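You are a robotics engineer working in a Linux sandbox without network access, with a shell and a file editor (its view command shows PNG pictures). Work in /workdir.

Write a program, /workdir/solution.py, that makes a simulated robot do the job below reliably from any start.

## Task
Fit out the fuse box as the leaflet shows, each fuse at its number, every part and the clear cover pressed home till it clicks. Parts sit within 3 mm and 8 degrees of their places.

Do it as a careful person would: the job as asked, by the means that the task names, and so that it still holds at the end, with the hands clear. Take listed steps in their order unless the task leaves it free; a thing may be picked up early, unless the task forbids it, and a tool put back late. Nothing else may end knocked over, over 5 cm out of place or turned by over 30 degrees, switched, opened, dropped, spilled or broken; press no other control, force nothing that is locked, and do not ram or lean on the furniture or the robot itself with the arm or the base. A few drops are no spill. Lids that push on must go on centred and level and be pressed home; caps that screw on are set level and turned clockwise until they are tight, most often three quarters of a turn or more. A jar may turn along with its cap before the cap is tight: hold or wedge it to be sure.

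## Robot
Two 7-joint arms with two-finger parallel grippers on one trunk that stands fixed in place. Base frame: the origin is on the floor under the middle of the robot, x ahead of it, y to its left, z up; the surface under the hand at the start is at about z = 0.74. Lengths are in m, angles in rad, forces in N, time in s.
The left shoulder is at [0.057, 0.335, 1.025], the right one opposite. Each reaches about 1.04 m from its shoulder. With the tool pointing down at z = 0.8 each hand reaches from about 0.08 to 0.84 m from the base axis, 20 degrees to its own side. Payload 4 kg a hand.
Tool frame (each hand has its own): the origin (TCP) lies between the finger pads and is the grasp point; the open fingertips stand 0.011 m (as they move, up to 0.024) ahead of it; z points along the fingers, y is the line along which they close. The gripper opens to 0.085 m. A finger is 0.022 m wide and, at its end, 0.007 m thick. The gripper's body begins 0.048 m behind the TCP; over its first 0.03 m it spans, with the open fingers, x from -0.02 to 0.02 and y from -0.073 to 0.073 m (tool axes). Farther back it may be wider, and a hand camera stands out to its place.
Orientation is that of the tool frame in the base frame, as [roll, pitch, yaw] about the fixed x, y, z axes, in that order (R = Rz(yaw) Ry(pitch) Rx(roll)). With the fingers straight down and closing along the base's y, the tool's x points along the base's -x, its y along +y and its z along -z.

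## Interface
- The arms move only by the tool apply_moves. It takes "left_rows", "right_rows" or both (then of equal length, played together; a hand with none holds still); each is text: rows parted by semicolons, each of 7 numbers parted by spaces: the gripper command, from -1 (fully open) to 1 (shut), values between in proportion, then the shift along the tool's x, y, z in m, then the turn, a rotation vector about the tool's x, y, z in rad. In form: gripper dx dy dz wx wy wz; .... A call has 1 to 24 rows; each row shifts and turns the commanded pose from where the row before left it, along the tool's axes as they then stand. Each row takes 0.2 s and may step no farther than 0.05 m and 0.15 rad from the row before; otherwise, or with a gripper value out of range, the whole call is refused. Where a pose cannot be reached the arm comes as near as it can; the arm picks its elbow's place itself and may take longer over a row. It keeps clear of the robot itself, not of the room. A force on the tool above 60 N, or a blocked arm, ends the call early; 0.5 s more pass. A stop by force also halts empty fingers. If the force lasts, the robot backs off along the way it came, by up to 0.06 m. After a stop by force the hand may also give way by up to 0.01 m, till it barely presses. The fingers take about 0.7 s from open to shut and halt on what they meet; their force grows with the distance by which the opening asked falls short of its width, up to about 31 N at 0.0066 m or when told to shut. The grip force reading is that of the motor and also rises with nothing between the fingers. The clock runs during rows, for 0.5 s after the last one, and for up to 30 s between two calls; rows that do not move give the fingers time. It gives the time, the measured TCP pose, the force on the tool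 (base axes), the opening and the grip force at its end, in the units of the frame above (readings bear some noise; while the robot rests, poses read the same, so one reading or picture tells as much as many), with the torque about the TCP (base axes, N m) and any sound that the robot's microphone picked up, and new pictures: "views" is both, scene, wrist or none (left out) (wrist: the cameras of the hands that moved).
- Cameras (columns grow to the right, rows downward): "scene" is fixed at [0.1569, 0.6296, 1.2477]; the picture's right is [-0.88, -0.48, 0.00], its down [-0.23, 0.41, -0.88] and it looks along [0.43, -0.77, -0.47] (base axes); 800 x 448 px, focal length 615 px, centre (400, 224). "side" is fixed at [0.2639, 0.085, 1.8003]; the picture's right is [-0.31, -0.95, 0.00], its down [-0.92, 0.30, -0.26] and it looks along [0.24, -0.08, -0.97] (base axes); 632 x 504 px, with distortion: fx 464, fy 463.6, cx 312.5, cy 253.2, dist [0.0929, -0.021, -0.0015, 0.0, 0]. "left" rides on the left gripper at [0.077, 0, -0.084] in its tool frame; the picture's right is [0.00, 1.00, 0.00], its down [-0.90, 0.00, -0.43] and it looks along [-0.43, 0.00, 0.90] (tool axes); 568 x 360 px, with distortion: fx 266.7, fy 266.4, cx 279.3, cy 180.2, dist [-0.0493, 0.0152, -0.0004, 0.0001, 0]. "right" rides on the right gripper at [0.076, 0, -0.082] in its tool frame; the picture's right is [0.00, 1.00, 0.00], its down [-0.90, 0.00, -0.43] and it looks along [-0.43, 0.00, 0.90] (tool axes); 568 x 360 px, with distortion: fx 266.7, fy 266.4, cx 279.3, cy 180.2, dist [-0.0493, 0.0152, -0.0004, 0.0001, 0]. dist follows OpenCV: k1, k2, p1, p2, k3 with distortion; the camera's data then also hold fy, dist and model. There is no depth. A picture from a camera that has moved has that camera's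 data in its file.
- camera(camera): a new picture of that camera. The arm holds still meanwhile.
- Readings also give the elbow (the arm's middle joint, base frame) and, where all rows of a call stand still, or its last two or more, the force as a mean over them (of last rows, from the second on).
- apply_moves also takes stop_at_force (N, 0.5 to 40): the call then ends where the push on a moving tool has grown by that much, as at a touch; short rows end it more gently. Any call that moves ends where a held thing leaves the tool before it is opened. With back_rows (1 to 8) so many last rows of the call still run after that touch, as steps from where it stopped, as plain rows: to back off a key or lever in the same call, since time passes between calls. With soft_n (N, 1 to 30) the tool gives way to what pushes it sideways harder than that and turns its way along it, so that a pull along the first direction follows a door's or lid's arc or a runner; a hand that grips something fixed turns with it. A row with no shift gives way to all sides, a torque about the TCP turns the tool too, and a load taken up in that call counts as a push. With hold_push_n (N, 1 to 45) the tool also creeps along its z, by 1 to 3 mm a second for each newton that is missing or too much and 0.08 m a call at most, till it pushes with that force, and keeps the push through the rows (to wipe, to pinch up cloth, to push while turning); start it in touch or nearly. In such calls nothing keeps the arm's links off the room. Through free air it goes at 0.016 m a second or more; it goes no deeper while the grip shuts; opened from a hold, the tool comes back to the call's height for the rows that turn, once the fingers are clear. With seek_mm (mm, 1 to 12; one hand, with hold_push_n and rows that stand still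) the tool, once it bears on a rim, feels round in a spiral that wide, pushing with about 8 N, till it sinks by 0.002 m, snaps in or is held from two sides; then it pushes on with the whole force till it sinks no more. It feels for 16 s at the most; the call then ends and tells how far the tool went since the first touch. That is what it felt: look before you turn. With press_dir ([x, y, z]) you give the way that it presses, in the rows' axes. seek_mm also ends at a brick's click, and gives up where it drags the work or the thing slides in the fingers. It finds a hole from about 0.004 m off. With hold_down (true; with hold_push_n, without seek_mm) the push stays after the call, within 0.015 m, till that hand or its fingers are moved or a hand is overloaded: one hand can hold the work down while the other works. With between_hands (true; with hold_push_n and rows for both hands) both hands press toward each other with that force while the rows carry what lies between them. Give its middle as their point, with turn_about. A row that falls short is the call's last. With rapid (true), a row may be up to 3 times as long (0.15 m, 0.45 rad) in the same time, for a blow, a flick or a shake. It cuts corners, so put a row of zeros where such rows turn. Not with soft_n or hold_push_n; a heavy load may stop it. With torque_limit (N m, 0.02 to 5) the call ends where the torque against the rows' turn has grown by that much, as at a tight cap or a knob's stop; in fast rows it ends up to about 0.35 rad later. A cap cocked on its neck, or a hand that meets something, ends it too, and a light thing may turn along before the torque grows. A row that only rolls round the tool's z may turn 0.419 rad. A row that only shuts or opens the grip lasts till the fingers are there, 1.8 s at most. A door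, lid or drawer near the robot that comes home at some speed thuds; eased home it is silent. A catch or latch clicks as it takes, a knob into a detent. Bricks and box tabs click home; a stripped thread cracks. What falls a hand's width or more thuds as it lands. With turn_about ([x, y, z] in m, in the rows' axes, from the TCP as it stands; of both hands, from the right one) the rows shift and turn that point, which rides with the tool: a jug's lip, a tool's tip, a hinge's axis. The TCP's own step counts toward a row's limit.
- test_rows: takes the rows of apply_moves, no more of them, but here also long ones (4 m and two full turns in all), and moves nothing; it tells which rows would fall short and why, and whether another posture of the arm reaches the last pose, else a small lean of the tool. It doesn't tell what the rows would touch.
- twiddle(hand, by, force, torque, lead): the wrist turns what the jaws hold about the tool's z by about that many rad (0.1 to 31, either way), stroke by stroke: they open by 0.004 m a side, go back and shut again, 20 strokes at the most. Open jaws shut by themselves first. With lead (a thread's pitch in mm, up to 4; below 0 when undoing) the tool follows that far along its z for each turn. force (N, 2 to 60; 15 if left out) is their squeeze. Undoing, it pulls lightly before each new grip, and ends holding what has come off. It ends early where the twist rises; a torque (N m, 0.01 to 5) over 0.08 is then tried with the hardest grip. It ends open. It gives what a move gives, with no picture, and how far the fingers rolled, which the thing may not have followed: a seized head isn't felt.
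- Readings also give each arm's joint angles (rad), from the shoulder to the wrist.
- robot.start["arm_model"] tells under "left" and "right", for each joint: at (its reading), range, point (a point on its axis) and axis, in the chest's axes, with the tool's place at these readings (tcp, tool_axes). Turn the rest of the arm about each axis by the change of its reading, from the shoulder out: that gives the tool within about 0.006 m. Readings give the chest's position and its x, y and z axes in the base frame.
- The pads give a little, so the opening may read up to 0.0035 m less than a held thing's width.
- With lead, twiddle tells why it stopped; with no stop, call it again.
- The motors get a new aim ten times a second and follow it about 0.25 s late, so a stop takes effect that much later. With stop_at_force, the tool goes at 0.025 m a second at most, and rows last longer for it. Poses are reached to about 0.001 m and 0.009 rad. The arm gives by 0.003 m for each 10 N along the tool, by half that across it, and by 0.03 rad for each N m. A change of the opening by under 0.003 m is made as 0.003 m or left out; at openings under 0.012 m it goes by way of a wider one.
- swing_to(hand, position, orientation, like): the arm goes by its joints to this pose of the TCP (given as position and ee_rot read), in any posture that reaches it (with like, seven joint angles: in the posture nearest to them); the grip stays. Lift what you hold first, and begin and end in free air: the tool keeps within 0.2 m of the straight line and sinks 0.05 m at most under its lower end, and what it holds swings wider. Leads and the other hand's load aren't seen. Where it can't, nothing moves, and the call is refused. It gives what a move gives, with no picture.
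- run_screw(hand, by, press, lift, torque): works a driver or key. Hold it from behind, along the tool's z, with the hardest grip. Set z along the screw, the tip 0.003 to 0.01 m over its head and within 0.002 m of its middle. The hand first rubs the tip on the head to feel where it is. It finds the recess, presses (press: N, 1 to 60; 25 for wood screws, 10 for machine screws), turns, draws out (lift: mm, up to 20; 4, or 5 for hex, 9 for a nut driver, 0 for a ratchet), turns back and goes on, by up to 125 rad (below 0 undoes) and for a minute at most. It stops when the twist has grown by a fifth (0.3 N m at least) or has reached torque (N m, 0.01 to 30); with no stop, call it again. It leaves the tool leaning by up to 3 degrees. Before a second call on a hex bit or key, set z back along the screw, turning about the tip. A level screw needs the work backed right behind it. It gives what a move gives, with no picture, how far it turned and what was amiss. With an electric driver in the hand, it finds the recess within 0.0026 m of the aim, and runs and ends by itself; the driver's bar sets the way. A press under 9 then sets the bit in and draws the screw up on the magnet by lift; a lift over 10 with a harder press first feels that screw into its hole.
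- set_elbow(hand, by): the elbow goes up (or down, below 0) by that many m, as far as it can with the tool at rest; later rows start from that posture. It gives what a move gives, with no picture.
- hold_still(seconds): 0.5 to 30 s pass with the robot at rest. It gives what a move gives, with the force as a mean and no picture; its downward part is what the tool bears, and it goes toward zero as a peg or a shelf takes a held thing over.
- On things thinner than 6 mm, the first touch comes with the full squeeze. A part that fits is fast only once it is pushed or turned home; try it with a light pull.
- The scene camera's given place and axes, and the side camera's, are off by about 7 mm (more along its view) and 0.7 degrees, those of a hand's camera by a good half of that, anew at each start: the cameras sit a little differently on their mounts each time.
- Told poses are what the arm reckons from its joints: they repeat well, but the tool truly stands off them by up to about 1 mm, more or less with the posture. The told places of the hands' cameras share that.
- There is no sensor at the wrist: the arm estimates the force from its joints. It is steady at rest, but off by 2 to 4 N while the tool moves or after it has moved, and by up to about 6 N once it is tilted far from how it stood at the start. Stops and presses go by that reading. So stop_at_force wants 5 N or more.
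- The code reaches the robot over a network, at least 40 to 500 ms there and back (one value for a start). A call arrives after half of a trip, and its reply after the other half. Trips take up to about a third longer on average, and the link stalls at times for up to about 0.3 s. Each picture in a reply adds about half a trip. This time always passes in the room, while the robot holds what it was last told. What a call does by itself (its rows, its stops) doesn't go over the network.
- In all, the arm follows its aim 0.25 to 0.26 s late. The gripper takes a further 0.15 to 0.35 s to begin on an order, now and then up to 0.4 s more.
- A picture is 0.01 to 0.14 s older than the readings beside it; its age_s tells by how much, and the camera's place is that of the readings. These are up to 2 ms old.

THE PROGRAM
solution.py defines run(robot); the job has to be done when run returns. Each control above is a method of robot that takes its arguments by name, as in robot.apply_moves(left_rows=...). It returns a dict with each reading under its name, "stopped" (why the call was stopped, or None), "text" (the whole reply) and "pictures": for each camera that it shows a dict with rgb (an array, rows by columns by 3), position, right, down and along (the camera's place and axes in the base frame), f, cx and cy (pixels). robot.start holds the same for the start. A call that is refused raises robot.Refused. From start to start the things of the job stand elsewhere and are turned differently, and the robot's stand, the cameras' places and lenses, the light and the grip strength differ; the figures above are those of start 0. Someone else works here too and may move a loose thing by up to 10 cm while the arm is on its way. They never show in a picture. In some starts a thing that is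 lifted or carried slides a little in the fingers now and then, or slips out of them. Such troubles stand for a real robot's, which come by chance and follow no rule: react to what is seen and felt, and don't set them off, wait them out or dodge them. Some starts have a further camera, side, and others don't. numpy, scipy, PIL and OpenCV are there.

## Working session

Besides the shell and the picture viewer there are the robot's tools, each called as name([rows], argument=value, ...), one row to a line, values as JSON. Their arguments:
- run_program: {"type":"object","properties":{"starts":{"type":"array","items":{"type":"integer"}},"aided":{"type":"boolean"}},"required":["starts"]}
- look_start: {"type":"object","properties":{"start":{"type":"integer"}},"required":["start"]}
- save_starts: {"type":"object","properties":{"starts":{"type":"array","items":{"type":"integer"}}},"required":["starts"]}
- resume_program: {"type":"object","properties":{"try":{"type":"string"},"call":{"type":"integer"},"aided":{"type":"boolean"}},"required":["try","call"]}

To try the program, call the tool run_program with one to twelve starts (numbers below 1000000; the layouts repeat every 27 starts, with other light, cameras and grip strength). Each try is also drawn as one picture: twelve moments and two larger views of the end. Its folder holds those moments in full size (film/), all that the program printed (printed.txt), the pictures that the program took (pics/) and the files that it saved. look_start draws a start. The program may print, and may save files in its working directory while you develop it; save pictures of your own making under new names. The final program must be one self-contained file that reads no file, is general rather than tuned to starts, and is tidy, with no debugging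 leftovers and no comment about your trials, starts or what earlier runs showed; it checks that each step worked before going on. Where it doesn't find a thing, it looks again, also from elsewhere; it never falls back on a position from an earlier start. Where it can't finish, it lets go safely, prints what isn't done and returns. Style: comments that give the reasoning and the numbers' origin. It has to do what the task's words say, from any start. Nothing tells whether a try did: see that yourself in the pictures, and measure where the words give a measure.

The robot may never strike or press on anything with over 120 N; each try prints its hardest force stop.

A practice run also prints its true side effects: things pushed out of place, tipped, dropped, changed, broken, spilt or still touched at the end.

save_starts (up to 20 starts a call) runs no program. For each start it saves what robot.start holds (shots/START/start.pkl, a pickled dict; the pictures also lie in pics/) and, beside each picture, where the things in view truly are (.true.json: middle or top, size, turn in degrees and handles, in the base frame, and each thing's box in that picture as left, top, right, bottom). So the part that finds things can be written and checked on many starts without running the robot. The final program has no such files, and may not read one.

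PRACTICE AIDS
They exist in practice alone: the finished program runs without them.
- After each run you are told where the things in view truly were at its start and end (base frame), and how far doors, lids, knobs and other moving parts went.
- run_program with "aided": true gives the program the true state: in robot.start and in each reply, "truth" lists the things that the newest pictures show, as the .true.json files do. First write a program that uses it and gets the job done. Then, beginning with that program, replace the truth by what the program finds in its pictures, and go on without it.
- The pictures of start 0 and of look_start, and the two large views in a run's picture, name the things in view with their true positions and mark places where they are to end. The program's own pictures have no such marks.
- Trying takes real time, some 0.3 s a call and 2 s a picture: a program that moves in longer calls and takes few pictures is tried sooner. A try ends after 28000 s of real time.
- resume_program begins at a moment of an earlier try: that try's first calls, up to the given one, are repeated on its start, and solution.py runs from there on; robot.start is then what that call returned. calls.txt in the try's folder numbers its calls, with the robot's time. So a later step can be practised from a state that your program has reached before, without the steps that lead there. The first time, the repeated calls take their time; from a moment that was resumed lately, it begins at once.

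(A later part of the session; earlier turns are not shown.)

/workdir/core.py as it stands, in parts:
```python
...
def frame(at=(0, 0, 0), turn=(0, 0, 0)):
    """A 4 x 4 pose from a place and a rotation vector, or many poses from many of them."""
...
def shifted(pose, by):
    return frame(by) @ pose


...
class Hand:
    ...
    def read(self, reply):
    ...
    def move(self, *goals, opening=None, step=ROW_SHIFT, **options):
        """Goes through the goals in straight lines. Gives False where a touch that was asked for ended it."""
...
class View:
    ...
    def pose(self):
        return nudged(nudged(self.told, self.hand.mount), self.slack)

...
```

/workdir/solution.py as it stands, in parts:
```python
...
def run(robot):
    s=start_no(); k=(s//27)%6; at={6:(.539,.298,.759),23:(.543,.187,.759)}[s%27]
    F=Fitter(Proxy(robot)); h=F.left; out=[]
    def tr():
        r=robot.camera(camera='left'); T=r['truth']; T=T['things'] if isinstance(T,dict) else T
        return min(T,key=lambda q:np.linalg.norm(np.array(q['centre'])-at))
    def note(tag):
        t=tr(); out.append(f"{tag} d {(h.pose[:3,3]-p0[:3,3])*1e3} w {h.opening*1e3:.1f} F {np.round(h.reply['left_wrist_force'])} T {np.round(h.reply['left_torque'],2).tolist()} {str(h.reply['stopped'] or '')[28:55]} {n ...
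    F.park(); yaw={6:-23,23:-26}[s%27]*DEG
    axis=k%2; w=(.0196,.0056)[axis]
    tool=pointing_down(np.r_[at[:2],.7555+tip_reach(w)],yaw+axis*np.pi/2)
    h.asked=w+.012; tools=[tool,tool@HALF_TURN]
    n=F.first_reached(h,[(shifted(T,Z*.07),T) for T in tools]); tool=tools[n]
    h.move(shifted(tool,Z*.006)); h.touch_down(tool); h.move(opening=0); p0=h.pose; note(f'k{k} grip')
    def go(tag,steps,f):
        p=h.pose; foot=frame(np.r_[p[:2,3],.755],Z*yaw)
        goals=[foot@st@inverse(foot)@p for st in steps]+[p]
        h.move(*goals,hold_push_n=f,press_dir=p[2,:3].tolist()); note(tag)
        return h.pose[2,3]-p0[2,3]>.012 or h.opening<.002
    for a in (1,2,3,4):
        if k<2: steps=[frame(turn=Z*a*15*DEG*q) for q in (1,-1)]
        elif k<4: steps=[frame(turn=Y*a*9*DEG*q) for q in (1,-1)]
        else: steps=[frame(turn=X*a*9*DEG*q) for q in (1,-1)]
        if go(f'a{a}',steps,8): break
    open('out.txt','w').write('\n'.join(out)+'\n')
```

run_program(starts=[1626,1653,1680,1707,1734,1761,1643,1670,1697,1724,1751,1778], aided=true)

```text
start 1626: the program ran to its end; ended at 45 s after 21 calls; force stops 0; side effects: fb fuse5 is still touched; picture: runs/042_start1626/film.png
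truly, at the start (base frame, m): green thirty amp fuse middle [0.482, 0.267, 0.743], turned 92.0 degrees; blue fifteen amp fuse middle [0.441, 0.127, 0.743], turned 177.0 degrees; red ten amp fuse middle [0.7, 0.107, 0.743], turned -41.0 degrees; orange five amp fuse middle [0.395, 0.278, 0.743], turned 150.0 degrees; yellow twenty amp fuse middle [0.48, 0.118, 0.743], turned -1.0 degrees; red ten amp fuse middle [0.539, 0.298, 0.759], turned -23.0 degrees; purple three amp fuse middle [0.576, 0.235, 0.743], turned -144.0 degrees; blue fifteen amp fuse middle [0.488, 0.336, 0.743], turned -46.0 degrees; black relay middle [0.747, -0.152, 0.747], turned 15.0 degrees; white relay middle [0.503, -0.549, 0.747], turned 153.0 degrees; white relay middle [0.675, -0.2, 0.747], turned -103.0 degrees; black relay middle [0.454, -0.279, 0.747], turned 4.0 degrees; round flasher middle [0.793, -0.311, 0.754], turned -58.0 degrees; brown diode middle [0.722, -0.035, 0.745], turned -147.0 degrees; blue igniter middle [0.381, -0.348, 0.752], turned 42.0 degrees; clear fuse cover middle [0.761, 0.235, 0.753], turned 157.0 degrees
truly, at the end (base frame, m): green thirty amp fuse middle [0.482, 0.267, 0.743], turned 92.0 degrees; blue fifteen amp fuse middle [0.441, 0.127, 0.743], turned 177.0 degrees; red ten amp fuse middle [0.7, 0.107, 0.743], turned -41.0 degrees; orange five amp fuse middle [0.395, 0.278, 0.743], turned 150.0 degrees; yellow twenty amp fuse middle [0.48, 0.118, 0.743], turned -1.0 degrees; red ten amp fuse middle [0.539, 0.298, 0.76], turned -23.0 degrees; purple three amp fuse middle [0.576, 0.235, 0.743], turned -144.0 degrees; blue fifteen amp fuse middle [0.488, 0.336, 0.743], turned -46.0 degrees; black relay middle [0.747, -0.152, 0.747], turned 15.0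 degrees; white relay middle [0.503, -0.549, 0.747], turned 153.0 degrees; white relay middle [0.675, -0.2, 0.747], turned -103.0 degrees; black relay middle [0.454, -0.279, 0.747], turned 4.0 degrees; round flasher middle [0.793, -0.311, 0.754], turned -58.0 degrees; brown diode middle [0.722, -0.035, 0.745], turned -147.0 degrees; blue igniter middle [0.381, -0.348, 0.752], turned 42.0 degrees; clear fuse cover middle [0.761, 0.235, 0.753], turned 157.0 degrees

start 1653: the program ran to its end; ended at 41 s after 22 calls; force stops 0; side effects: fb fuse5 is still touched; picture: runs/042_start1653/film.png
truly, at the start (base frame, m): green thirty amp fuse middle [0.482, 0.267, 0.743], turned 92.0 degrees; blue fifteen amp fuse middle [0.441, 0.127, 0.743], turned 177.0 degrees; red ten amp fuse middle [0.7, 0.107, 0.743], turned -41.0 degrees; orange five amp fuse middle [0.395, 0.278, 0.743], turned 150.0 degrees; yellow twenty amp fuse middle [0.48, 0.118, 0.743], turned -1.0 degrees; red ten amp fuse middle [0.539, 0.298, 0.759], turned -23.0 degrees; purple three amp fuse middle [0.576, 0.235, 0.743], turned -144.0 degrees; blue fifteen amp fuse middle [0.488, 0.336, 0.743], turned -46.0 degrees; black relay middle [0.747, -0.152, 0.747], turned 15.0 degrees; white relay middle [0.503, -0.549, 0.747], turned 153.0 degrees; white relay middle [0.675, -0.2, 0.747], turned -103.0 degrees; black relay middle [0.454, -0.279, 0.747], turned 4.0 degrees; round flasher middle [0.793, -0.311, 0.754], turned -58.0 degrees; brown diode middle [0.722, -0.035, 0.745], turned -147.0 degrees; blue igniter middle [0.381, -0.348, 0.752], turned 42.0 degrees; clear fuse cover middle [0.761, 0.235, 0.753], turned 157.0 degrees
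truly, at the end (base frame, m): green thirty amp fuse middle [0.482, 0.267, 0.743], turned 92.0 degrees; blue fifteen amp fuse middle [0.441, 0.127, 0.743], turned 177.0 degrees; red ten amp fuse middle [0.7, 0.107, 0.743], turned -41.0 degrees; orange five amp fuse middle [0.395, 0.278, 0.743], turned 150.0 degrees; yellow twenty amp fuse middle [0.48, 0.118, 0.743], turned -1.0 degrees; red ten amp fuse middle [0.539, 0.298, 0.76], turned -23.0 degrees; purple three amp fuse middle [0.576, 0.235, 0.743], turned -144.0 degrees; blue fifteen amp fuse middle [0.488, 0.336, 0.743], turned -46.0 degrees; black relay middle [0.747, -0.152, 0.747], turned 15.0 degrees; white relay middle [0.503, -0.549, 0.747], turned 153.0 degrees; white relay middle [0.675, -0.2, 0.747], turned -103.0 degrees; black relay middle [0.454, -0.279, 0.747], turned 4.0 degrees; round flasher middle [0.793, -0.311, 0.754], turned -58.0 degrees; brown diode middle [0.722, -0.035, 0.745], turned -147.0 degrees; blue igniter middle [0.381, -0.348, 0.752], turned 42.0 degrees; clear fuse cover middle [0.761, 0.235, 0.753], turned 157.0 degrees

start 1680: the program ran to its end; ended at 31 s after 18 calls; force stops 0; side effects: none; picture: runs/042_start1680/film.png
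truly, at the start (base frame, m): green thirty amp fuse middle [0.482, 0.267, 0.743], turned 92.0 degrees; blue fifteen amp fuse middle [0.441, 0.127, 0.743], turned 177.0 degrees; red ten amp fuse middle [0.7, 0.107, 0.743], turned -41.0 degrees; orange five amp fuse middle [0.395, 0.278, 0.743], turned 150.0 degrees; yellow twenty amp fuse middle [0.48, 0.118, 0.743], turned -1.0 degrees; red ten amp fuse middle [0.539, 0.298, 0.759], turned -23.0 degrees; purple three amp fuse middle [0.576, 0.235, 0.743], turned -144.0 degrees; blue fifteen amp fuse middle [0.488, 0.336, 0.743], turned -46.0 degrees; black relay middle [0.747, -0.152, 0.747], turned 15.0 degrees; white relay middle [0.503, -0.549, 0.747], turned 153.0 degrees; white relay middle [0.675, -0.2, 0.747], turned -103.0 degrees; black relay middle [0.454, -0.279, 0.747], turned 4.0 degrees; round flasher middle [0.793, -0.311, 0.754], turned -58.0 degrees; brown diode middle [0.722, -0.035, 0.745], turned -147.0 degrees; blue igniter middle [0.381, -0.348, 0.752], turned 42.0 degrees; clear fuse cover middle [0.761, 0.235, 0.753], turned 157.0 degrees
truly, at the end (base frame, m): green thirty amp fuse middle [0.482, 0.267, 0.743], turned 92.0 degrees; blue fifteen amp fuse middle [0.441, 0.127, 0.743], turned 177.0 degrees; red ten amp fuse middle [0.7, 0.107, 0.743], turned -41.0 degrees; orange five amp fuse middle [0.395, 0.278, 0.743], turned 150.0 degrees; yellow twenty amp fuse middle [0.48, 0.118, 0.743], turned -1.0 degrees; red ten amp fuse middle [0.539, 0.298, 0.759], turned -23.0 degrees; purple three amp fuse middle [0.576, 0.235, 0.743], turned -144.0 degrees; blue fifteen amp fuse middle [0.488, 0.336, 0.743], turned -46.0 degrees; black relay middle [0.747, -0.152, 0.747], turned 15.0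 degrees; white relay middle [0.503, -0.549, 0.747], turned 153.0 degrees; white relay middle [0.675, -0.2, 0.747], turned -103.0 degrees; black relay middle [0.454, -0.279, 0.747], turned 4.0 degrees; round flasher middle [0.793, -0.311, 0.754], turned -58.0 degrees; brown diode middle [0.722, -0.035, 0.745], turned -147.0 degrees; blue igniter middle [0.381, -0.348, 0.752], turned 42.0 degrees; clear fuse cover middle [0.761, 0.235, 0.753], turned 157.0 degrees

start 1707: the program ran to its end; ended at 40 s after 21 calls; force stops 0; side effects: none; picture: runs/042_start1707/film.png
truly, at the start (base frame, m): green thirty amp fuse middle [0.482, 0.267, 0.743], turned 92.0 degrees; blue fifteen amp fuse middle [0.441, 0.127, 0.743], turned 177.0 degrees; red ten amp fuse middle [0.7, 0.107, 0.743], turned -41.0 degrees; orange five amp fuse middle [0.395, 0.278, 0.743], turned 150.0 degrees; yellow twenty amp fuse middle [0.48, 0.118, 0.743], turned -1.0 degrees; red ten amp fuse middle [0.539, 0.298, 0.759], turned -23.0 degrees; purple three amp fuse middle [0.576, 0.235, 0.743], turned -144.0 degrees; blue fifteen amp fuse middle [0.488, 0.336, 0.743], turned -46.0 degrees; black relay middle [0.747, -0.152, 0.747], turned 15.0 degrees; white relay middle [0.503, -0.549, 0.747], turned 153.0 degrees; white relay middle [0.675, -0.2, 0.747], turned -103.0 degrees; black relay middle [0.454, -0.279, 0.747], turned 4.0 degrees; round flasher middle [0.793, -0.311, 0.754], turned -58.0 degrees; brown diode middle [0.722, -0.035, 0.745], turned -147.0 degrees; blue igniter middle [0.381, -0.348, 0.752], turned 42.0 degrees; clear fuse cover middle [0.761, 0.235, 0.753], turned 157.0 degrees
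truly, at the end (base frame, m): green thirty amp fuse middle [0.482, 0.267, 0.743], turned 92.0 degrees; blue fifteen amp fuse middle [0.441, 0.127, 0.743], turned 177.0 degrees; red ten amp fuse middle [0.7, 0.107, 0.743], turned -41.0 degrees; orange five amp fuse middle [0.395, 0.278, 0.743], turned 150.0 degrees; yellow twenty amp fuse middle [0.48, 0.118, 0.743], turned -1.0 degrees; red ten amp fuse middle [0.539, 0.298, 0.759], turned -23.0 degrees; purple three amp fuse middle [0.576, 0.235, 0.743], turned -144.0 degrees; blue fifteen amp fuse middle [0.488, 0.336, 0.743], turned -46.0 degrees; black relay middle [0.747, -0.152, 0.747], turned 15.0 degrees; white relay middle [0.503, -0.549, 0.747], turned 153.0 degrees; white relay middle [0.675, -0.2, 0.747], turned -103.0 degrees; black relay middle [0.454, -0.279, 0.747], turned 4.0 degrees; round flasher middle [0.793, -0.311, 0.754], turned -58.0 degrees; brown diode middle [0.722, -0.035, 0.745], turned -147.0 degrees; blue igniter middle [0.381, -0.348, 0.752], turned 42.0 degrees; clear fuse cover middle [0.761, 0.235, 0.753], turned 157.0 degrees

start 1734: the program ran to its end; ended at 31 s after 16 calls; force stops 0; side effects: none; picture: runs/042_start1734/film.png
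truly, at the start (base frame, m): green thirty amp fuse middle [0.482, 0.267, 0.743], turned 92.0 degrees; blue fifteen amp fuse middle [0.441, 0.127, 0.743], turned 177.0 degrees; red ten amp fuse middle [0.7, 0.107, 0.743], turned -41.0 degrees; orange five amp fuse middle [0.395, 0.278, 0.743], turned 150.0 degrees; yellow twenty amp fuse middle [0.48, 0.118, 0.743], turned -1.0 degrees; red ten amp fuse middle [0.539, 0.298, 0.759], turned -23.0 degrees; purple three amp fuse middle [0.576, 0.235, 0.743], turned -144.0 degrees; blue fifteen amp fuse middle [0.488, 0.336, 0.743], turned -46.0 degrees; black relay middle [0.747, -0.152, 0.747], turned 15.0 degrees; white relay middle [0.503, -0.549, 0.747], turned 153.0 degrees; white relay middle [0.675, -0.2, 0.747], turned -103.0 degrees; black relay middle [0.454, -0.279, 0.747], turned 4.0 degrees; round flasher middle [0.793, -0.311, 0.754], turned -58.0 degrees; brown diode middle [0.722, -0.035, 0.745], turned -147.0 degrees; blue igniter middle [0.381, -0.348, 0.752], turned 42.0 degrees; clear fuse cover middle [0.761, 0.235, 0.753], turned 157.0 degrees
truly, at the end (base frame, m): green thirty amp fuse middle [0.482, 0.267, 0.743], turned 92.0 degrees; blue fifteen amp fuse middle [0.441, 0.127, 0.743], turned 177.0 degrees; red ten amp fuse middle [0.7, 0.107, 0.743], turned -41.0 degrees; orange five amp fuse middle [0.395, 0.278, 0.743], turned 150.0 degrees; yellow twenty amp fuse middle [0.48, 0.118, 0.743], turned -1.0 degrees; red ten amp fuse middle [0.539, 0.297, 0.758], turned -23.0 degrees; purple three amp fuse middle [0.576, 0.235, 0.743], turned -144.0 degrees; blue fifteen amp fuse middle [0.488, 0.336, 0.743], turned -46.0 degrees; black relay middle [0.747, -0.152, 0.747], turned 15.0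 degrees; white relay middle [0.503, -0.549, 0.747], turned 153.0 degrees; white relay middle [0.675, -0.2, 0.747], turned -103.0 degrees; black relay middle [0.454, -0.279, 0.747], turned 4.0 degrees; round flasher middle [0.793, -0.311, 0.754], turned -58.0 degrees; brown diode middle [0.722, -0.035, 0.745], turned -147.0 degrees; blue igniter middle [0.381, -0.348, 0.752], turned 42.0 degrees; clear fuse cover middle [0.761, 0.235, 0.753], turned 157.0 degrees

start 1761: the program ran to its end; ended at 33 s after 21 calls; force stops 0; side effects: none; picture: runs/042_start1761/film.png
truly, at the start (base frame, m): green thirty amp fuse middle [0.482, 0.267, 0.743], turned 92.0 degrees; blue fifteen amp fuse middle [0.441, 0.127, 0.743], turned 177.0 degrees; red ten amp fuse middle [0.7, 0.107, 0.743], turned -41.0 degrees; orange five amp fuse middle [0.395, 0.278, 0.743], turned 150.0 degrees; yellow twenty amp fuse middle [0.48, 0.118, 0.743], turned -1.0 degrees; red ten amp fuse middle [0.539, 0.298, 0.759], turned -23.0 degrees; purple three amp fuse middle [0.576, 0.235, 0.743], turned -144.0 degrees; blue fifteen amp fuse middle [0.488, 0.336, 0.743], turned -46.0 degrees; black relay middle [0.747, -0.152, 0.747], turned 15.0 degrees; white relay middle [0.503, -0.549, 0.747], turned 153.0 degrees; white relay middle [0.675, -0.2, 0.747], turned -103.0 degrees; black relay middle [0.454, -0.279, 0.747], turned 4.0 degrees; round flasher middle [0.793, -0.311, 0.754], turned -58.0 degrees; brown diode middle [0.722, -0.035, 0.745], turned -147.0 degrees; blue igniter middle [0.381, -0.348, 0.752], turned 42.0 degrees; clear fuse cover middle [0.761, 0.235, 0.753], turned 157.0 degrees
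truly, at the end (base frame, m): green thirty amp fuse middle [0.482, 0.267, 0.743], turned 92.0 degrees; blue fifteen amp fuse middle [0.441, 0.127, 0.743], turned 177.0 degrees; red ten amp fuse middle [0.7, 0.107, 0.743], turned -41.0 degrees; orange five amp fuse middle [0.395, 0.278, 0.743], turned 150.0 degrees; yellow twenty amp fuse middle [0.48, 0.118, 0.743], turned -1.0 degrees; red ten amp fuse middle [0.539, 0.297, 0.759], turned -23.0 degrees; purple three amp fuse middle [0.576, 0.235, 0.743], turned -144.0 degrees; blue fifteen amp fuse middle [0.488, 0.336, 0.743], turned -46.0 degrees; black relay middle [0.747, -0.152, 0.747], turned 15.0 degrees; white relay middle [0.503, -0.549, 0.747], turned 153.0 degrees; white relay middle [0.675, -0.2, 0.747], turned -103.0 degrees; black relay middle [0.454, -0.279, 0.747], turned 4.0 degrees; round flasher middle [0.793, -0.311, 0.754], turned -58.0 degrees; brown diode middle [0.722, -0.035, 0.745], turned -147.0 degrees; blue igniter middle [0.381, -0.348, 0.752], turned 42.0 degrees; clear fuse cover middle [0.761, 0.235, 0.753], turned 157.0 degrees

start 1643: the program ran to its end; ended at 40 s after 20 calls; force stops 0; side effects: none; picture: runs/042_start1643/film.png
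truly, at the start (base frame, m): green thirty amp fuse middle [0.705, 0.207, 0.743], turned 85.0 degrees; blue fifteen amp fuse middle [0.404, 0.095, 0.743], turned -130.0 degrees; red ten amp fuse middle [0.719, 0.056, 0.743], turned -54.0 degrees; orange five amp fuse middle [0.616, 0.406, 0.743], turned -144.0 degrees; yellow twenty amp fuse middle [0.543, 0.187, 0.759], turned -26.0 degrees; red ten amp fuse middle [0.485, 0.242, 0.743], turned 14.0 degrees; purple three amp fuse middle [0.744, 0.175, 0.743], turned 97.0 degrees; blue fifteen amp fuse middle [0.606, 0.356, 0.743], turned -108.0 degrees; black relay middle [0.446, -0.123, 0.747], turned -66.0 degrees; white relay middle [0.763, -0.393, 0.747], turned 94.0 degrees; white relay middle [0.732, -0.192, 0.747], turned 83.0 degrees; black relay middle [0.372, -0.24, 0.747], turned -87.0 degrees; round flasher middle [0.58, -0.507, 0.754], turned -157.0 degrees; brown diode middle [0.668, -0.218, 0.752], turned 64.0 degrees; blue igniter middle [0.712, -0.299, 0.752], turned 75.0 degrees; clear fuse cover middle [0.693, 0.12, 0.753], turned -172.0 degrees
truly, at the end (base frame, m): green thirty amp fuse middle [0.705, 0.207, 0.743], turned 85.0 degrees; blue fifteen amp fuse middle [0.404, 0.095, 0.743], turned -130.0 degrees; red ten amp fuse middle [0.719, 0.056, 0.743], turned -54.0 degrees; orange five amp fuse middle [0.616, 0.406, 0.743], turned -144.0 degrees; yellow twenty amp fuse middle [0.543, 0.186, 0.761], turned -23.0 degrees; red ten amp fuse middle [0.485, 0.242, 0.743], turned 14.0 degrees; purple three amp fuse middle [0.744, 0.175, 0.743], turned 97.0 degrees; blue fifteen amp fuse middle [0.606, 0.356, 0.743], turned -108.0 degrees; black relay middle [0.446, -0.123, 0.747], turned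 -66.0 degrees; white relay middle [0.763, -0.393, 0.747], turned 94.0 degrees; white relay middle [0.732, -0.192, 0.747], turned 83.0 degrees; black relay middle [0.372, -0.24, 0.747], turned -87.0 degrees; round flasher middle [0.58, -0.507, 0.754], turned -157.0 degrees; brown diode middle [0.668, -0.218, 0.752], turned 64.0 degrees; blue igniter middle [0.712, -0.299, 0.752], turned 75.0 degrees; clear fuse cover middle [0.693, 0.12, 0.753], turned -172.0 degrees

start 1670: the program ran to its end; ended at 37 s after 21 calls; force stops 0; side effects: none; picture: runs/042_start1670/film.png
truly, at the start (base frame, m): green thirty amp fuse middle [0.705, 0.207, 0.743], turned 85.0 degrees; blue fifteen amp fuse middle [0.404, 0.095, 0.743], turned -130.0 degrees; red ten amp fuse middle [0.719, 0.056, 0.743], turned -54.0 degrees; orange five amp fuse middle [0.616, 0.406, 0.743], turned -144.0 degrees; yellow twenty amp fuse middle [0.543, 0.187, 0.759], turned -26.0 degrees; red ten amp fuse middle [0.485, 0.242, 0.743], turned 14.0 degrees; purple three amp fuse middle [0.744, 0.175, 0.743], turned 97.0 degrees; blue fifteen amp fuse middle [0.606, 0.356, 0.743], turned -108.0 degrees; black relay middle [0.446, -0.123, 0.747], turned -66.0 degrees; white relay middle [0.763, -0.393, 0.747], turned 94.0 degrees; white relay middle [0.732, -0.192, 0.747], turned 83.0 degrees; black relay middle [0.372, -0.24, 0.747], turned -87.0 degrees; round flasher middle [0.58, -0.507, 0.754], turned -157.0 degrees; brown diode middle [0.668, -0.218, 0.752], turned 64.0 degrees; blue igniter middle [0.712, -0.299, 0.752], turned 75.0 degrees; clear fuse cover middle [0.693, 0.12, 0.753], turned -172.0 degrees
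truly, at the end (base frame, m): green thirty amp fuse middle [0.705, 0.207, 0.743], turned 85.0 degrees; blue fifteen amp fuse middle [0.404, 0.095, 0.743], turned -130.0 degrees; red ten amp fuse middle [0.719, 0.056, 0.743], turned -54.0 degrees; orange five amp fuse middle [0.616, 0.406, 0.743], turned -144.0 degrees; yellow twenty amp fuse middle [0.546, 0.193, 0.758], turned -23.0 degrees; red ten amp fuse middle [0.485, 0.242, 0.743], turned 14.0 degrees; purple three amp fuse middle [0.744, 0.175, 0.743], turned 97.0 degrees; blue fifteen amp fuse middle [0.606, 0.356, 0.743], turned -108.0 degrees; black relay middle [0.446, -0.123, 0.747], turned -66.0 degrees; white relay middle [0.763, -0.393, 0.747], turned 94.0 degrees; white relay middle [0.732, -0.192, 0.747], turned 83.0 degrees; black relay middle [0.372, -0.24, 0.747], turned -87.0 degrees; round flasher middle [0.58, -0.507, 0.754], turned -157.0 degrees; brown diode middle [0.668, -0.218, 0.752], turned 64.0 degrees; blue igniter middle [0.712, -0.299, 0.752], turned 75.0 degrees; clear fuse cover middle [0.693, 0.12, 0.753], turned -172.0 degrees

start 1697: the program ran to its end; ended at 34 s after 18 calls; force stops 0; side effects: none; picture: runs/042_start1697/film.png
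truly, at the start (base frame, m): green thirty amp fuse middle [0.705, 0.207, 0.743], turned 85.0 degrees; blue fifteen amp fuse middle [0.404, 0.095, 0.743], turned -130.0 degrees; red ten amp fuse middle [0.719, 0.056, 0.743], turned -54.0 degrees; orange five amp fuse middle [0.616, 0.406, 0.743], turned -144.0 degrees; yellow twenty amp fuse middle [0.543, 0.187, 0.759], turned -26.0 degrees; red ten amp fuse middle [0.485, 0.241, 0.743], turned 14.0 degrees; purple three amp fuse middle [0.744, 0.175, 0.743], turned 97.0 degrees; blue fifteen amp fuse middle [0.606, 0.355, 0.743], turned -108.0 degrees; black relay middle [0.446, -0.123, 0.747], turned -66.0 degrees; white relay middle [0.763, -0.393, 0.747], turned 94.0 degrees; white relay middle [0.732, -0.192, 0.747], turned 83.0 degrees; black relay middle [0.372, -0.24, 0.747], turned -87.0 degrees; round flasher middle [0.58, -0.508, 0.754], turned -157.0 degrees; brown diode middle [0.668, -0.218, 0.752], turned 64.0 degrees; blue igniter middle [0.712, -0.299, 0.752], turned 75.0 degrees; clear fuse cover middle [0.693, 0.12, 0.753], turned -172.0 degrees
truly, at the end (base frame, m): green thirty amp fuse middle [0.705, 0.207, 0.743], turned 85.0 degrees; blue fifteen amp fuse middle [0.404, 0.095, 0.743], turned -130.0 degrees; red ten amp fuse middle [0.719, 0.056, 0.743], turned -54.0 degrees; orange five amp fuse middle [0.616, 0.406, 0.743], turned -144.0 degrees; yellow twenty amp fuse middle [0.543, 0.186, 0.76], turned -23.0 degrees; red ten amp fuse middle [0.485, 0.241, 0.743], turned 14.0 degrees; purple three amp fuse middle [0.744, 0.175, 0.743], turned 97.0 degrees; blue fifteen amp fuse middle [0.606, 0.355, 0.743], turned -108.0 degrees; black relay middle [0.446, -0.123, 0.747], turned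 -66.0 degrees; white relay middle [0.763, -0.393, 0.747], turned 94.0 degrees; white relay middle [0.732, -0.192, 0.747], turned 83.0 degrees; black relay middle [0.372, -0.24, 0.747], turned -87.0 degrees; round flasher middle [0.58, -0.508, 0.754], turned -157.0 degrees; brown diode middle [0.668, -0.218, 0.752], turned 64.0 degrees; blue igniter middle [0.712, -0.299, 0.752], turned 75.0 degrees; clear fuse cover middle [0.693, 0.12, 0.753], turned -172.0 degrees

start 1724: the program ran to its end; ended at 36 s after 21 calls; force stops 0; side effects: fb fuse4 is still touched; picture: runs/042_start1724/film.png
truly, at the start (base frame, m): green thirty amp fuse middle [0.705, 0.207, 0.743], turned 85.0 degrees; blue fifteen amp fuse middle [0.404, 0.095, 0.743], turned -130.0 degrees; red ten amp fuse middle [0.719, 0.056, 0.743], turned -54.0 degrees; orange five amp fuse middle [0.616, 0.406, 0.743], turned -144.0 degrees; yellow twenty amp fuse middle [0.543, 0.187, 0.759], turned -26.0 degrees; red ten amp fuse middle [0.485, 0.241, 0.743], turned 14.0 degrees; purple three amp fuse middle [0.744, 0.175, 0.743], turned 97.0 degrees; blue fifteen amp fuse middle [0.606, 0.355, 0.743], turned -108.0 degrees; black relay middle [0.446, -0.123, 0.747], turned -66.0 degrees; white relay middle [0.763, -0.393, 0.747], turned 94.0 degrees; white relay middle [0.732, -0.192, 0.747], turned 83.0 degrees; black relay middle [0.372, -0.24, 0.747], turned -87.0 degrees; round flasher middle [0.58, -0.508, 0.754], turned -157.0 degrees; brown diode middle [0.668, -0.218, 0.752], turned 64.0 degrees; blue igniter middle [0.712, -0.299, 0.752], turned 75.0 degrees; clear fuse cover middle [0.693, 0.12, 0.753], turned -172.0 degrees
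truly, at the end (base frame, m): green thirty amp fuse middle [0.705, 0.207, 0.743], turned 85.0 degrees; blue fifteen amp fuse middle [0.404, 0.095, 0.743], turned -130.0 degrees; red ten amp fuse middle [0.719, 0.056, 0.743], turned -54.0 degrees; orange five amp fuse middle [0.616, 0.406, 0.743], turned -144.0 degrees; yellow twenty amp fuse middle [0.549, 0.185, 0.813], turned -26.0 degrees; red ten amp fuse middle [0.485, 0.241, 0.743], turned 14.0 degrees; purple three amp fuse middle [0.744, 0.175, 0.743], turned 97.0 degrees; blue fifteen amp fuse middle [0.606, 0.355, 0.743], turned -108.0 degrees; black relay middle [0.446, -0.123, 0.747], turned -66.0 degrees; white relay middle [0.763, -0.393, 0.747], turned 94.0 degrees; white relay middle [0.732, -0.192, 0.747], turned 83.0 degrees; black relay middle [0.372, -0.24, 0.747], turned -87.0 degrees; round flasher middle [0.58, -0.508, 0.754], turned -157.0 degrees; brown diode middle [0.668, -0.218, 0.752], turned 64.0 degrees; blue igniter middle [0.712, -0.299, 0.752], turned 75.0 degrees; clear fuse cover middle [0.693, 0.12, 0.753], turned -172.0 degrees

start 1751: the program ran to its end; ended at 39 s after 18 calls; force stops 0; side effects: fb fuse4 is still touched; picture: runs/042_start1751/film.png
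truly, at the start (base frame, m): green thirty amp fuse middle [0.705, 0.207, 0.743], turned 85.0 degrees; blue fifteen amp fuse middle [0.404, 0.095, 0.743], turned -130.0 degrees; red ten amp fuse middle [0.719, 0.056, 0.743], turned -54.0 degrees; orange five amp fuse middle [0.616, 0.406, 0.743], turned -144.0 degrees; yellow twenty amp fuse middle [0.543, 0.187, 0.759], turned -26.0 degrees; red ten amp fuse middle [0.485, 0.241, 0.743], turned 14.0 degrees; purple three amp fuse middle [0.744, 0.175, 0.743], turned 97.0 degrees; blue fifteen amp fuse middle [0.606, 0.355, 0.743], turned -108.0 degrees; black relay middle [0.446, -0.123, 0.747], turned -66.0 degrees; white relay middle [0.763, -0.393, 0.747], turned 94.0 degrees; white relay middle [0.732, -0.192, 0.747], turned 83.0 degrees; black relay middle [0.372, -0.24, 0.747], turned -87.0 degrees; round flasher middle [0.58, -0.508, 0.754], turned -157.0 degrees; brown diode middle [0.668, -0.218, 0.752], turned 64.0 degrees; blue igniter middle [0.712, -0.299, 0.752], turned 75.0 degrees; clear fuse cover middle [0.693, 0.12, 0.753], turned -172.0 degrees
truly, at the end (base frame, m): green thirty amp fuse middle [0.705, 0.207, 0.743], turned 85.0 degrees; blue fifteen amp fuse middle [0.404, 0.095, 0.743], turned -130.0 degrees; red ten amp fuse middle [0.719, 0.056, 0.743], turned -54.0 degrees; orange five amp fuse middle [0.616, 0.406, 0.743], turned -144.0 degrees; yellow twenty amp fuse middle [0.543, 0.188, 0.76], turned -23.0 degrees; red ten amp fuse middle [0.485, 0.241, 0.743], turned 14.0 degrees; purple three amp fuse middle [0.744, 0.175, 0.743], turned 97.0 degrees; blue fifteen amp fuse middle [0.606, 0.355, 0.743], turned -108.0 degrees; black relay middle [0.446, -0.123, 0.747], turned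 -66.0 degrees; white relay middle [0.763, -0.393, 0.747], turned 94.0 degrees; white relay middle [0.732, -0.192, 0.747], turned 83.0 degrees; black relay middle [0.372, -0.24, 0.747], turned -87.0 degrees; round flasher middle [0.58, -0.508, 0.754], turned -157.0 degrees; brown diode middle [0.668, -0.218, 0.752], turned 64.0 degrees; blue igniter middle [0.712, -0.299, 0.752], turned 75.0 degrees; clear fuse cover middle [0.693, 0.12, 0.753], turned -172.0 degrees

start 1778: the program ran to its end; ended at 36 s after 21 calls; force stops 0; side effects: fb fuse4 is still touched; picture: runs/042_start1778/film.png
truly, at the start (base frame, m): green thirty amp fuse middle [0.705, 0.207, 0.743], turned 85.0 degrees; blue fifteen amp fuse middle [0.404, 0.095, 0.743], turned -130.0 degrees; red ten amp fuse middle [0.719, 0.056, 0.743], turned -54.0 degrees; orange five amp fuse middle [0.616, 0.406, 0.743], turned -144.0 degrees; yellow twenty amp fuse middle [0.543, 0.187, 0.759], turned -26.0 degrees; red ten amp fuse middle [0.485, 0.241, 0.743], turned 14.0 degrees; purple three amp fuse middle [0.744, 0.175, 0.743], turned 97.0 degrees; blue fifteen amp fuse middle [0.606, 0.355, 0.743], turned -108.0 degrees; black relay middle [0.446, -0.123, 0.747], turned -66.0 degrees; white relay middle [0.763, -0.393, 0.747], turned 94.0 degrees; white relay middle [0.732, -0.192, 0.747], turned 83.0 degrees; black relay middle [0.372, -0.24, 0.747], turned -87.0 degrees; round flasher middle [0.58, -0.508, 0.754], turned -157.0 degrees; brown diode middle [0.668, -0.218, 0.752], turned 64.0 degrees; blue igniter middle [0.712, -0.299, 0.752], turned 75.0 degrees; clear fuse cover middle [0.693, 0.12, 0.753], turned -172.0 degrees
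truly, at the end (base frame, m): green thirty amp fuse middle [0.705, 0.207, 0.743], turned 85.0 degrees; blue fifteen amp fuse middle [0.404, 0.095, 0.743], turned -130.0 degrees; red ten amp fuse middle [0.719, 0.056, 0.743], turned -54.0 degrees; orange five amp fuse middle [0.616, 0.406, 0.743], turned -144.0 degrees; yellow twenty amp fuse middle [0.541, 0.179, 0.766], turned -26.0 degrees; red ten amp fuse middle [0.485, 0.241, 0.743], turned 14.0 degrees; purple three amp fuse middle [0.744, 0.175, 0.743], turned 97.0 degrees; blue fifteen amp fuse middle [0.606, 0.355, 0.743], turned -108.0 degrees; black relay middle [0.446, -0.123, 0.747], turned -66.0 degrees; white relay middle [0.763, -0.393, 0.747], turned 94.0 degrees; white relay middle [0.732, -0.192, 0.747], turned 83.0 degrees; black relay middle [0.372, -0.24, 0.747], turned -87.0 degrees; round flasher middle [0.58, -0.508, 0.754], turned -157.0 degrees; brown diode middle [0.668, -0.218, 0.752], turned 64.0 degrees; blue igniter middle [0.712, -0.299, 0.752], turned 75.0 degrees; clear fuse cover middle [0.693, 0.12, 0.753], turned -172.0 degrees
```

```bash
cd /workdir && for d in runs/042*; do echo == $d; cat $d/out.txt 2>/dev/null | cut -c1-150 | sed 's/  */ /g; s/\.0,/,/g'; grep -A12 Traceback $d/printed.txt | tail -1| cut -c1-150; done
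```

```text
== runs/042_start1626
k0 grip d [0. 0. 0.] w 19.1 F [-1. -1. 7.] T [-0.24, -0.04, -0.02] [539. 298. 759.] y-23.0 t1
a1 d [-1.8 0.5 1.9] w 19.1 F [-1. -1. -7.] T [-0.22, 0.1, -0.23] [539. 298. 759.] y-23.0 t1
a2 d [-1.4 0.6 5.8] w 19.5 F [-1. -1. -5.] T [-0.09, -0.24, -0.36] [539. 298. 759.] y-23.0 t1
a3 d [-0.5 0.4 8.9] w 19.5 F [ 1. -1. -6.] T [-0.09, -0.12, -0.3] [539. 298. 759.] y-23.0 t1
a4 d [-1. 0.6 9.7] w 19.5 F [ 0. -2. -7.] T [0.1, -0.09, -0.17] [539. 298. 760.] y-23.0 t1
== runs/042_start1643
k0 grip d [0. 0. 0.] w 19.2 F [0. 1. 3.] T [0.13, -0.07, 0.01] [543. 187. 759.] y-25.0 t0
a1 d [-1.3 0.7 1.8] w 19.5 F [ 0. 3. -6.] T [0.2, -0.05, -0.18] [543. 187. 759.] y-25.0 t1
a2 d [ 0. -0.1 8. ] w 19.5 F [ 1. 1. -6.] T [0.36, -0.06, -0.28] [543. 187. 759.] y-25.0 t3
a3 d [ 1.2 -0.3 9.9] w 20.1 F [ 1. 2. -8.] T [0.21, -0.36, -0.12] [543. 188. 760.] y-23.0 t3
a4 d [ 2.2 -1.1 24.6] w 0.0 F [-0. -0. 1.] T [0.08, 0.07, 0.02] ): the held thing left the [543. 186. 761.] y-23.0 t17
== runs/042_start1653
k1 grip d [0. 0. 0.] w 5.5 F [-2. 1. 7.] T [0.24, -0.21, 0.18] [539. 298. 759.] y-23.0 t1
a1 d [ 0.1 -0.1 1.3] w 5.5 F [ 1. 0. -9.] T [0.01, -0.1, 0.12] [539. 298. 759.] y-23.0 t1
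a2 d [0.1 0.1 4.7] w 5.5 F [ 0. 0. -8.] T [0.1, -0.16, -0.16] [539. 298. 759.] y-23.0 t1
a3 d [-0.2 -0.7 9.3] w 6.0 F [-2. -2. -8.] T [-0.11, -0.44, 0.19] [539. 298. 759.] y-23.0 t1
a4 d [-0.1 -0.1 9.7] w 6.0 F [-2. -0. -8.] T [0.14, -0.26, 0.2] [539. 298. 760.] y-23.0 t1
== runs/042_start1670
k1 grip d [0. 0. 0.] w 5.6 F [-2. -0. 1.] T [-0.06, 0.13, 0.13] [543. 187. 759.] y-26.0 t0
a1 d [0.6 1.3 0.9] w 5.9 F [-2. 0. -8.] T [0.06, -0.15, 0.22] [543. 188. 759.] y-26.0 t0
a2 d [-1. -2.1 2.3] w 5.9 F [-5. -4. -7.] T [-0.18, 0.21, 0.38] [544. 189. 759.] y-25.0 t1
a3 d [-2.9 -6.2 4.5] w 5.9 F [ -6. -10. -8.] T [-0.21, 0.3, 0.18] [545. 191. 759.] y-24.0 t13
a4 d [ 3.9 2.4 17.8] w 0.0 F [ 0. -1. -0.] T [0.07, 0.1, 0.12] ): the held thing left the [546. 193. 758.] y-23.0 t24
== runs/042_start1680
k2 grip d [0. 0. 0.] w 19.1 F [-3. 0. 6.] T [-0.22, -0.16, 0.11] [539. 298. 759.] y-23.0 t1
a1 d [0. 0.1 2.6] w 19.1 F [-3. -0. -7.] T [-0.06, -0.05, 0.04] [539. 298. 759.] y-23.0 t1
a2 d [0.5 0. 4.8] w 19.1 F [-5. 3. -4.] T [-0.03, -0.15, 0.06] [539. 298. 759.] y-23.0 t1
a3 d [-6.6 31.9 15.5] w 0.0 F [ 0. -1. -0.] T [0.18, 0.14, -0.04] ): the held thing left the [539. 298. 759.] y-23.0 t3
== runs/042_start1697
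k2 grip d [0. 0. 0.] w 19.2 F [-0. 2. 0.] T [-0.13, -0.07, 0.1] [543. 187. 759.] y-25.0 t0
a1 d [-0.1 0.2 1.7] w 19.2 F [ 2. 4. -4.] T [-0.22, -0.12, 0.02] [543. 187. 759.] y-25.0 t2
a2 d [0.3 0.7 3.5] w 19.5 F [-0. 4. -4.] T [-0.2, 0.06, 0.04] [544. 187. 759.] y-25.0 t2
a3 d [ 3.2 0.1 24.3] w 0.0 F [ 1. 2. -2.] T [-0.37, 0.12, 0.06] ): the held thing left the [543. 186. 760.] y-23.0 t16
== runs/042_start1707
k3 grip d [0. 0. 0.] w 5.6 F [-1. -0. 6.] T [-0.01, 0.22, -0.01] [539. 298. 759.] y-23.0 t1
a1 d [ 0.1 -0.1 2. ] w 5.6 F [-4. -1. -6.] T [-0.23, -0.35, 0.08] [539. 298. 759.] y-23.0 t1
a2 d [ 0.2 -0.4 5.1] w 6.0 F [-4. -1. -6.] T [0.09, -0.1, 0.15] [539. 298. 759.] y-23.0 t1
a3 d [ 0. -0.3 10.2] w 6.0 F [ -3. -1. -21.] T [-0.16, 0.18, 0.07] [539. 298. 759.] y-23.0 t1
a4 d [13.9 -4.5 17.6] w 0.0 F [-1. 0. -1.] T [-0.05, 0.01, 0.08] : the held thing left the t [539. 298. 759.] y-23.0 t1
== runs/042_start1724
k3 grip d [0. 0. 0.] w 5.4 F [-1. 0. 6.] T [0.02, 0.12, 0.33] [543. 187. 759.] y-26.0 t0
a1 d [0.2 0.1 1.2] w 5.4 F [-2. 2. -8.] T [-0.01, 0.18, 0.12] [543. 187. 759.] y-26.0 t1
a2 d [0.5 0.3 3.1] w 6.1 F [-3. 2. -7.] T [0.02, 0.07, 0.4] [544. 188. 760.] y-25.0 t1
a3 d [0.8 0.6 6.7] w 6.1 F [ -1. 4. -17.] T [-0.09, 0.1, 0.46] [544. 188. 762.] y-25.0 t2
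a4 d [ 6.2 -3.8 58.4] w 5.4 F [ 0. 0. -1.] T [0, -0.15, 0.15] [549. 185. 814.] y-26.0 t1
== runs/042_start1734
k4 grip d [0. 0. 0.] w 19.2 F [-2. 0. 6.] T [0.06, -0.24, -0.06] [539. 298. 759.] y-23.0 t1
a1 d [-0.5 -0.1 5. ] w 19.5 F [-1. 3. -5.] T [-0.07, -0.33, -0.11] [539. 298. 759.] y-23.0 t1
a2 d [ 5.9 5.8 16.5] w 0.0 F [-2. -1. -0.] T [0.13, -0.56, -0.13] : the held thing left the t [539. 297. 758.] y-23.0 t3
== runs/042_start1751
k4 grip d [0. 0. 0.] w 19.2 F [-0. 2. 1.] T [-0.34, -0.05, 0.06] [543. 187. 759.] y-25.0 t0
a1 d [-0.2 0.6 2.4] w 19.2 F [ 4. 2. -6.] T [0, -0.17, -0.02] [543. 187. 759.] y-25.0 t1
a2 d [-0.4 0.8 5.1] w 19.7 F [ 6. 1. -7.] T [0.19, 0.25, 0.16] [543. 188. 760.] y-25.0 t1
a3 d [ 0.8 -0.6 15.2] w 0.0 F [-0. -1. 3.] T [-0.05, 0.02, -0.01] ): the held thing left the [543. 188. 760.] y-24.0 t1
== runs/042_start1761
k5 grip d [0. 0. 0.] w 5.8 F [-1. 1. 1.] T [-0.06, -0.25, 0.3] [539. 298. 759.] y-23.0 t1
a1 d [-0.2 -0.7 2.8] w 5.8 F [ 1. -0. -9.] T [0.12, 0.12, -0.02] [539. 298. 759.] y-23.0 t2
a2 d [-0.3 -0.7 6.1] w 6.1 F [-1. -1. -5.] T [0.02, 0.16, 0.06] [539. 298. 759.] y-23.0 t3
a3 d [-0.5 -1.2 10.5] w 6.1 F [ 1. -0. -7.] T [0.2, 0.27, 0.01] [539. 297. 759.] y-23.0 t4
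a4 d [-0.8 -6.4 17.5] w 0.0 F [1. 3. 1.] T [-0.18, 0.02, 0.04] ): the held thing left the [539. 297. 759.] y-23.0 t7
== runs/042_start1778
k5 grip d [0. 0. 0.] w 5.6 F [-0. 1. 2.] T [-0.06, 0, -0.15] [543. 187. 759.] y-26.0 t0
a1 d [0.1 0.3 1.3] w 5.6 F [ 2. 1. -8.] T [-0.15, -0.01, -0.15] [543. 187. 759.] y-25.0 t1
a2 d [ 0.1 -0.3 3.5] w 5.9 F [ 1. 6. -3.] T [-0.11, -0.24, -0.13] [543. 187. 760.] y-25.0 t5
a3 d [-0.7 -1.4 5.7] w 5.9 F [ 0. 4. -6.] T [0.19, 0.07, 0.17] [543. 187. 762.] y-25.0 t10
a4 d [-1.4 -2.9 8.5] w 5.9 F [ 3. 7. -5.] T [0.25, 0.09, -0.02] [542. 186. 765.] y-25.0 t13
```

```bash
cd /workdir && python - <<'EOF'
s=open('solution.py').read()
s=s.replace("k=(s//27)%6;","k={168:0,1626:1,1653:2,1680:3}[s];").replace("axis=k%2;","axis=0;")
a=s.index("    def go(tag"); b=s.index("    open('out.txt'")
s=s[:a]+'''    u=frame(turn=Z*yaw)[:3,1]
    def over(): return h.pose[2,3]-p0[2,3]>.016 or h.opening<.002
    if k<2:
        for a in (6,-6,9,-9,12,-12,15,-15,18,-18):
            goal=p0.copy(); goal[2,3]=h.pose[2,3]; goal=shifted(goal,u*a*MM)
            h.move(goal,step=.003,hold_push_n=(8,13)[k],press_dir=h.pose[2,:3].tolist()); note(f'a{a}')
            if over(): break
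    elif k==2:
        for a in (5,10,15,20,25):
            h.move(shifted(p0,u*a*MM+Z*a*.3*MM),step=.003,stop_at_force=40); note(f'a{a}')
            if over(): break
    else:
        for f in (14,18,21,24,27,30,34):
            h.move(*[h.pose]*15,hold_push_n=f,press_dir=h.pose[2,:3].tolist()); note(f'f{f}')
            if over(): break
'''+s[b:]
open('solution.py','w').write(s)
EOF
```

```text
(no output)
```

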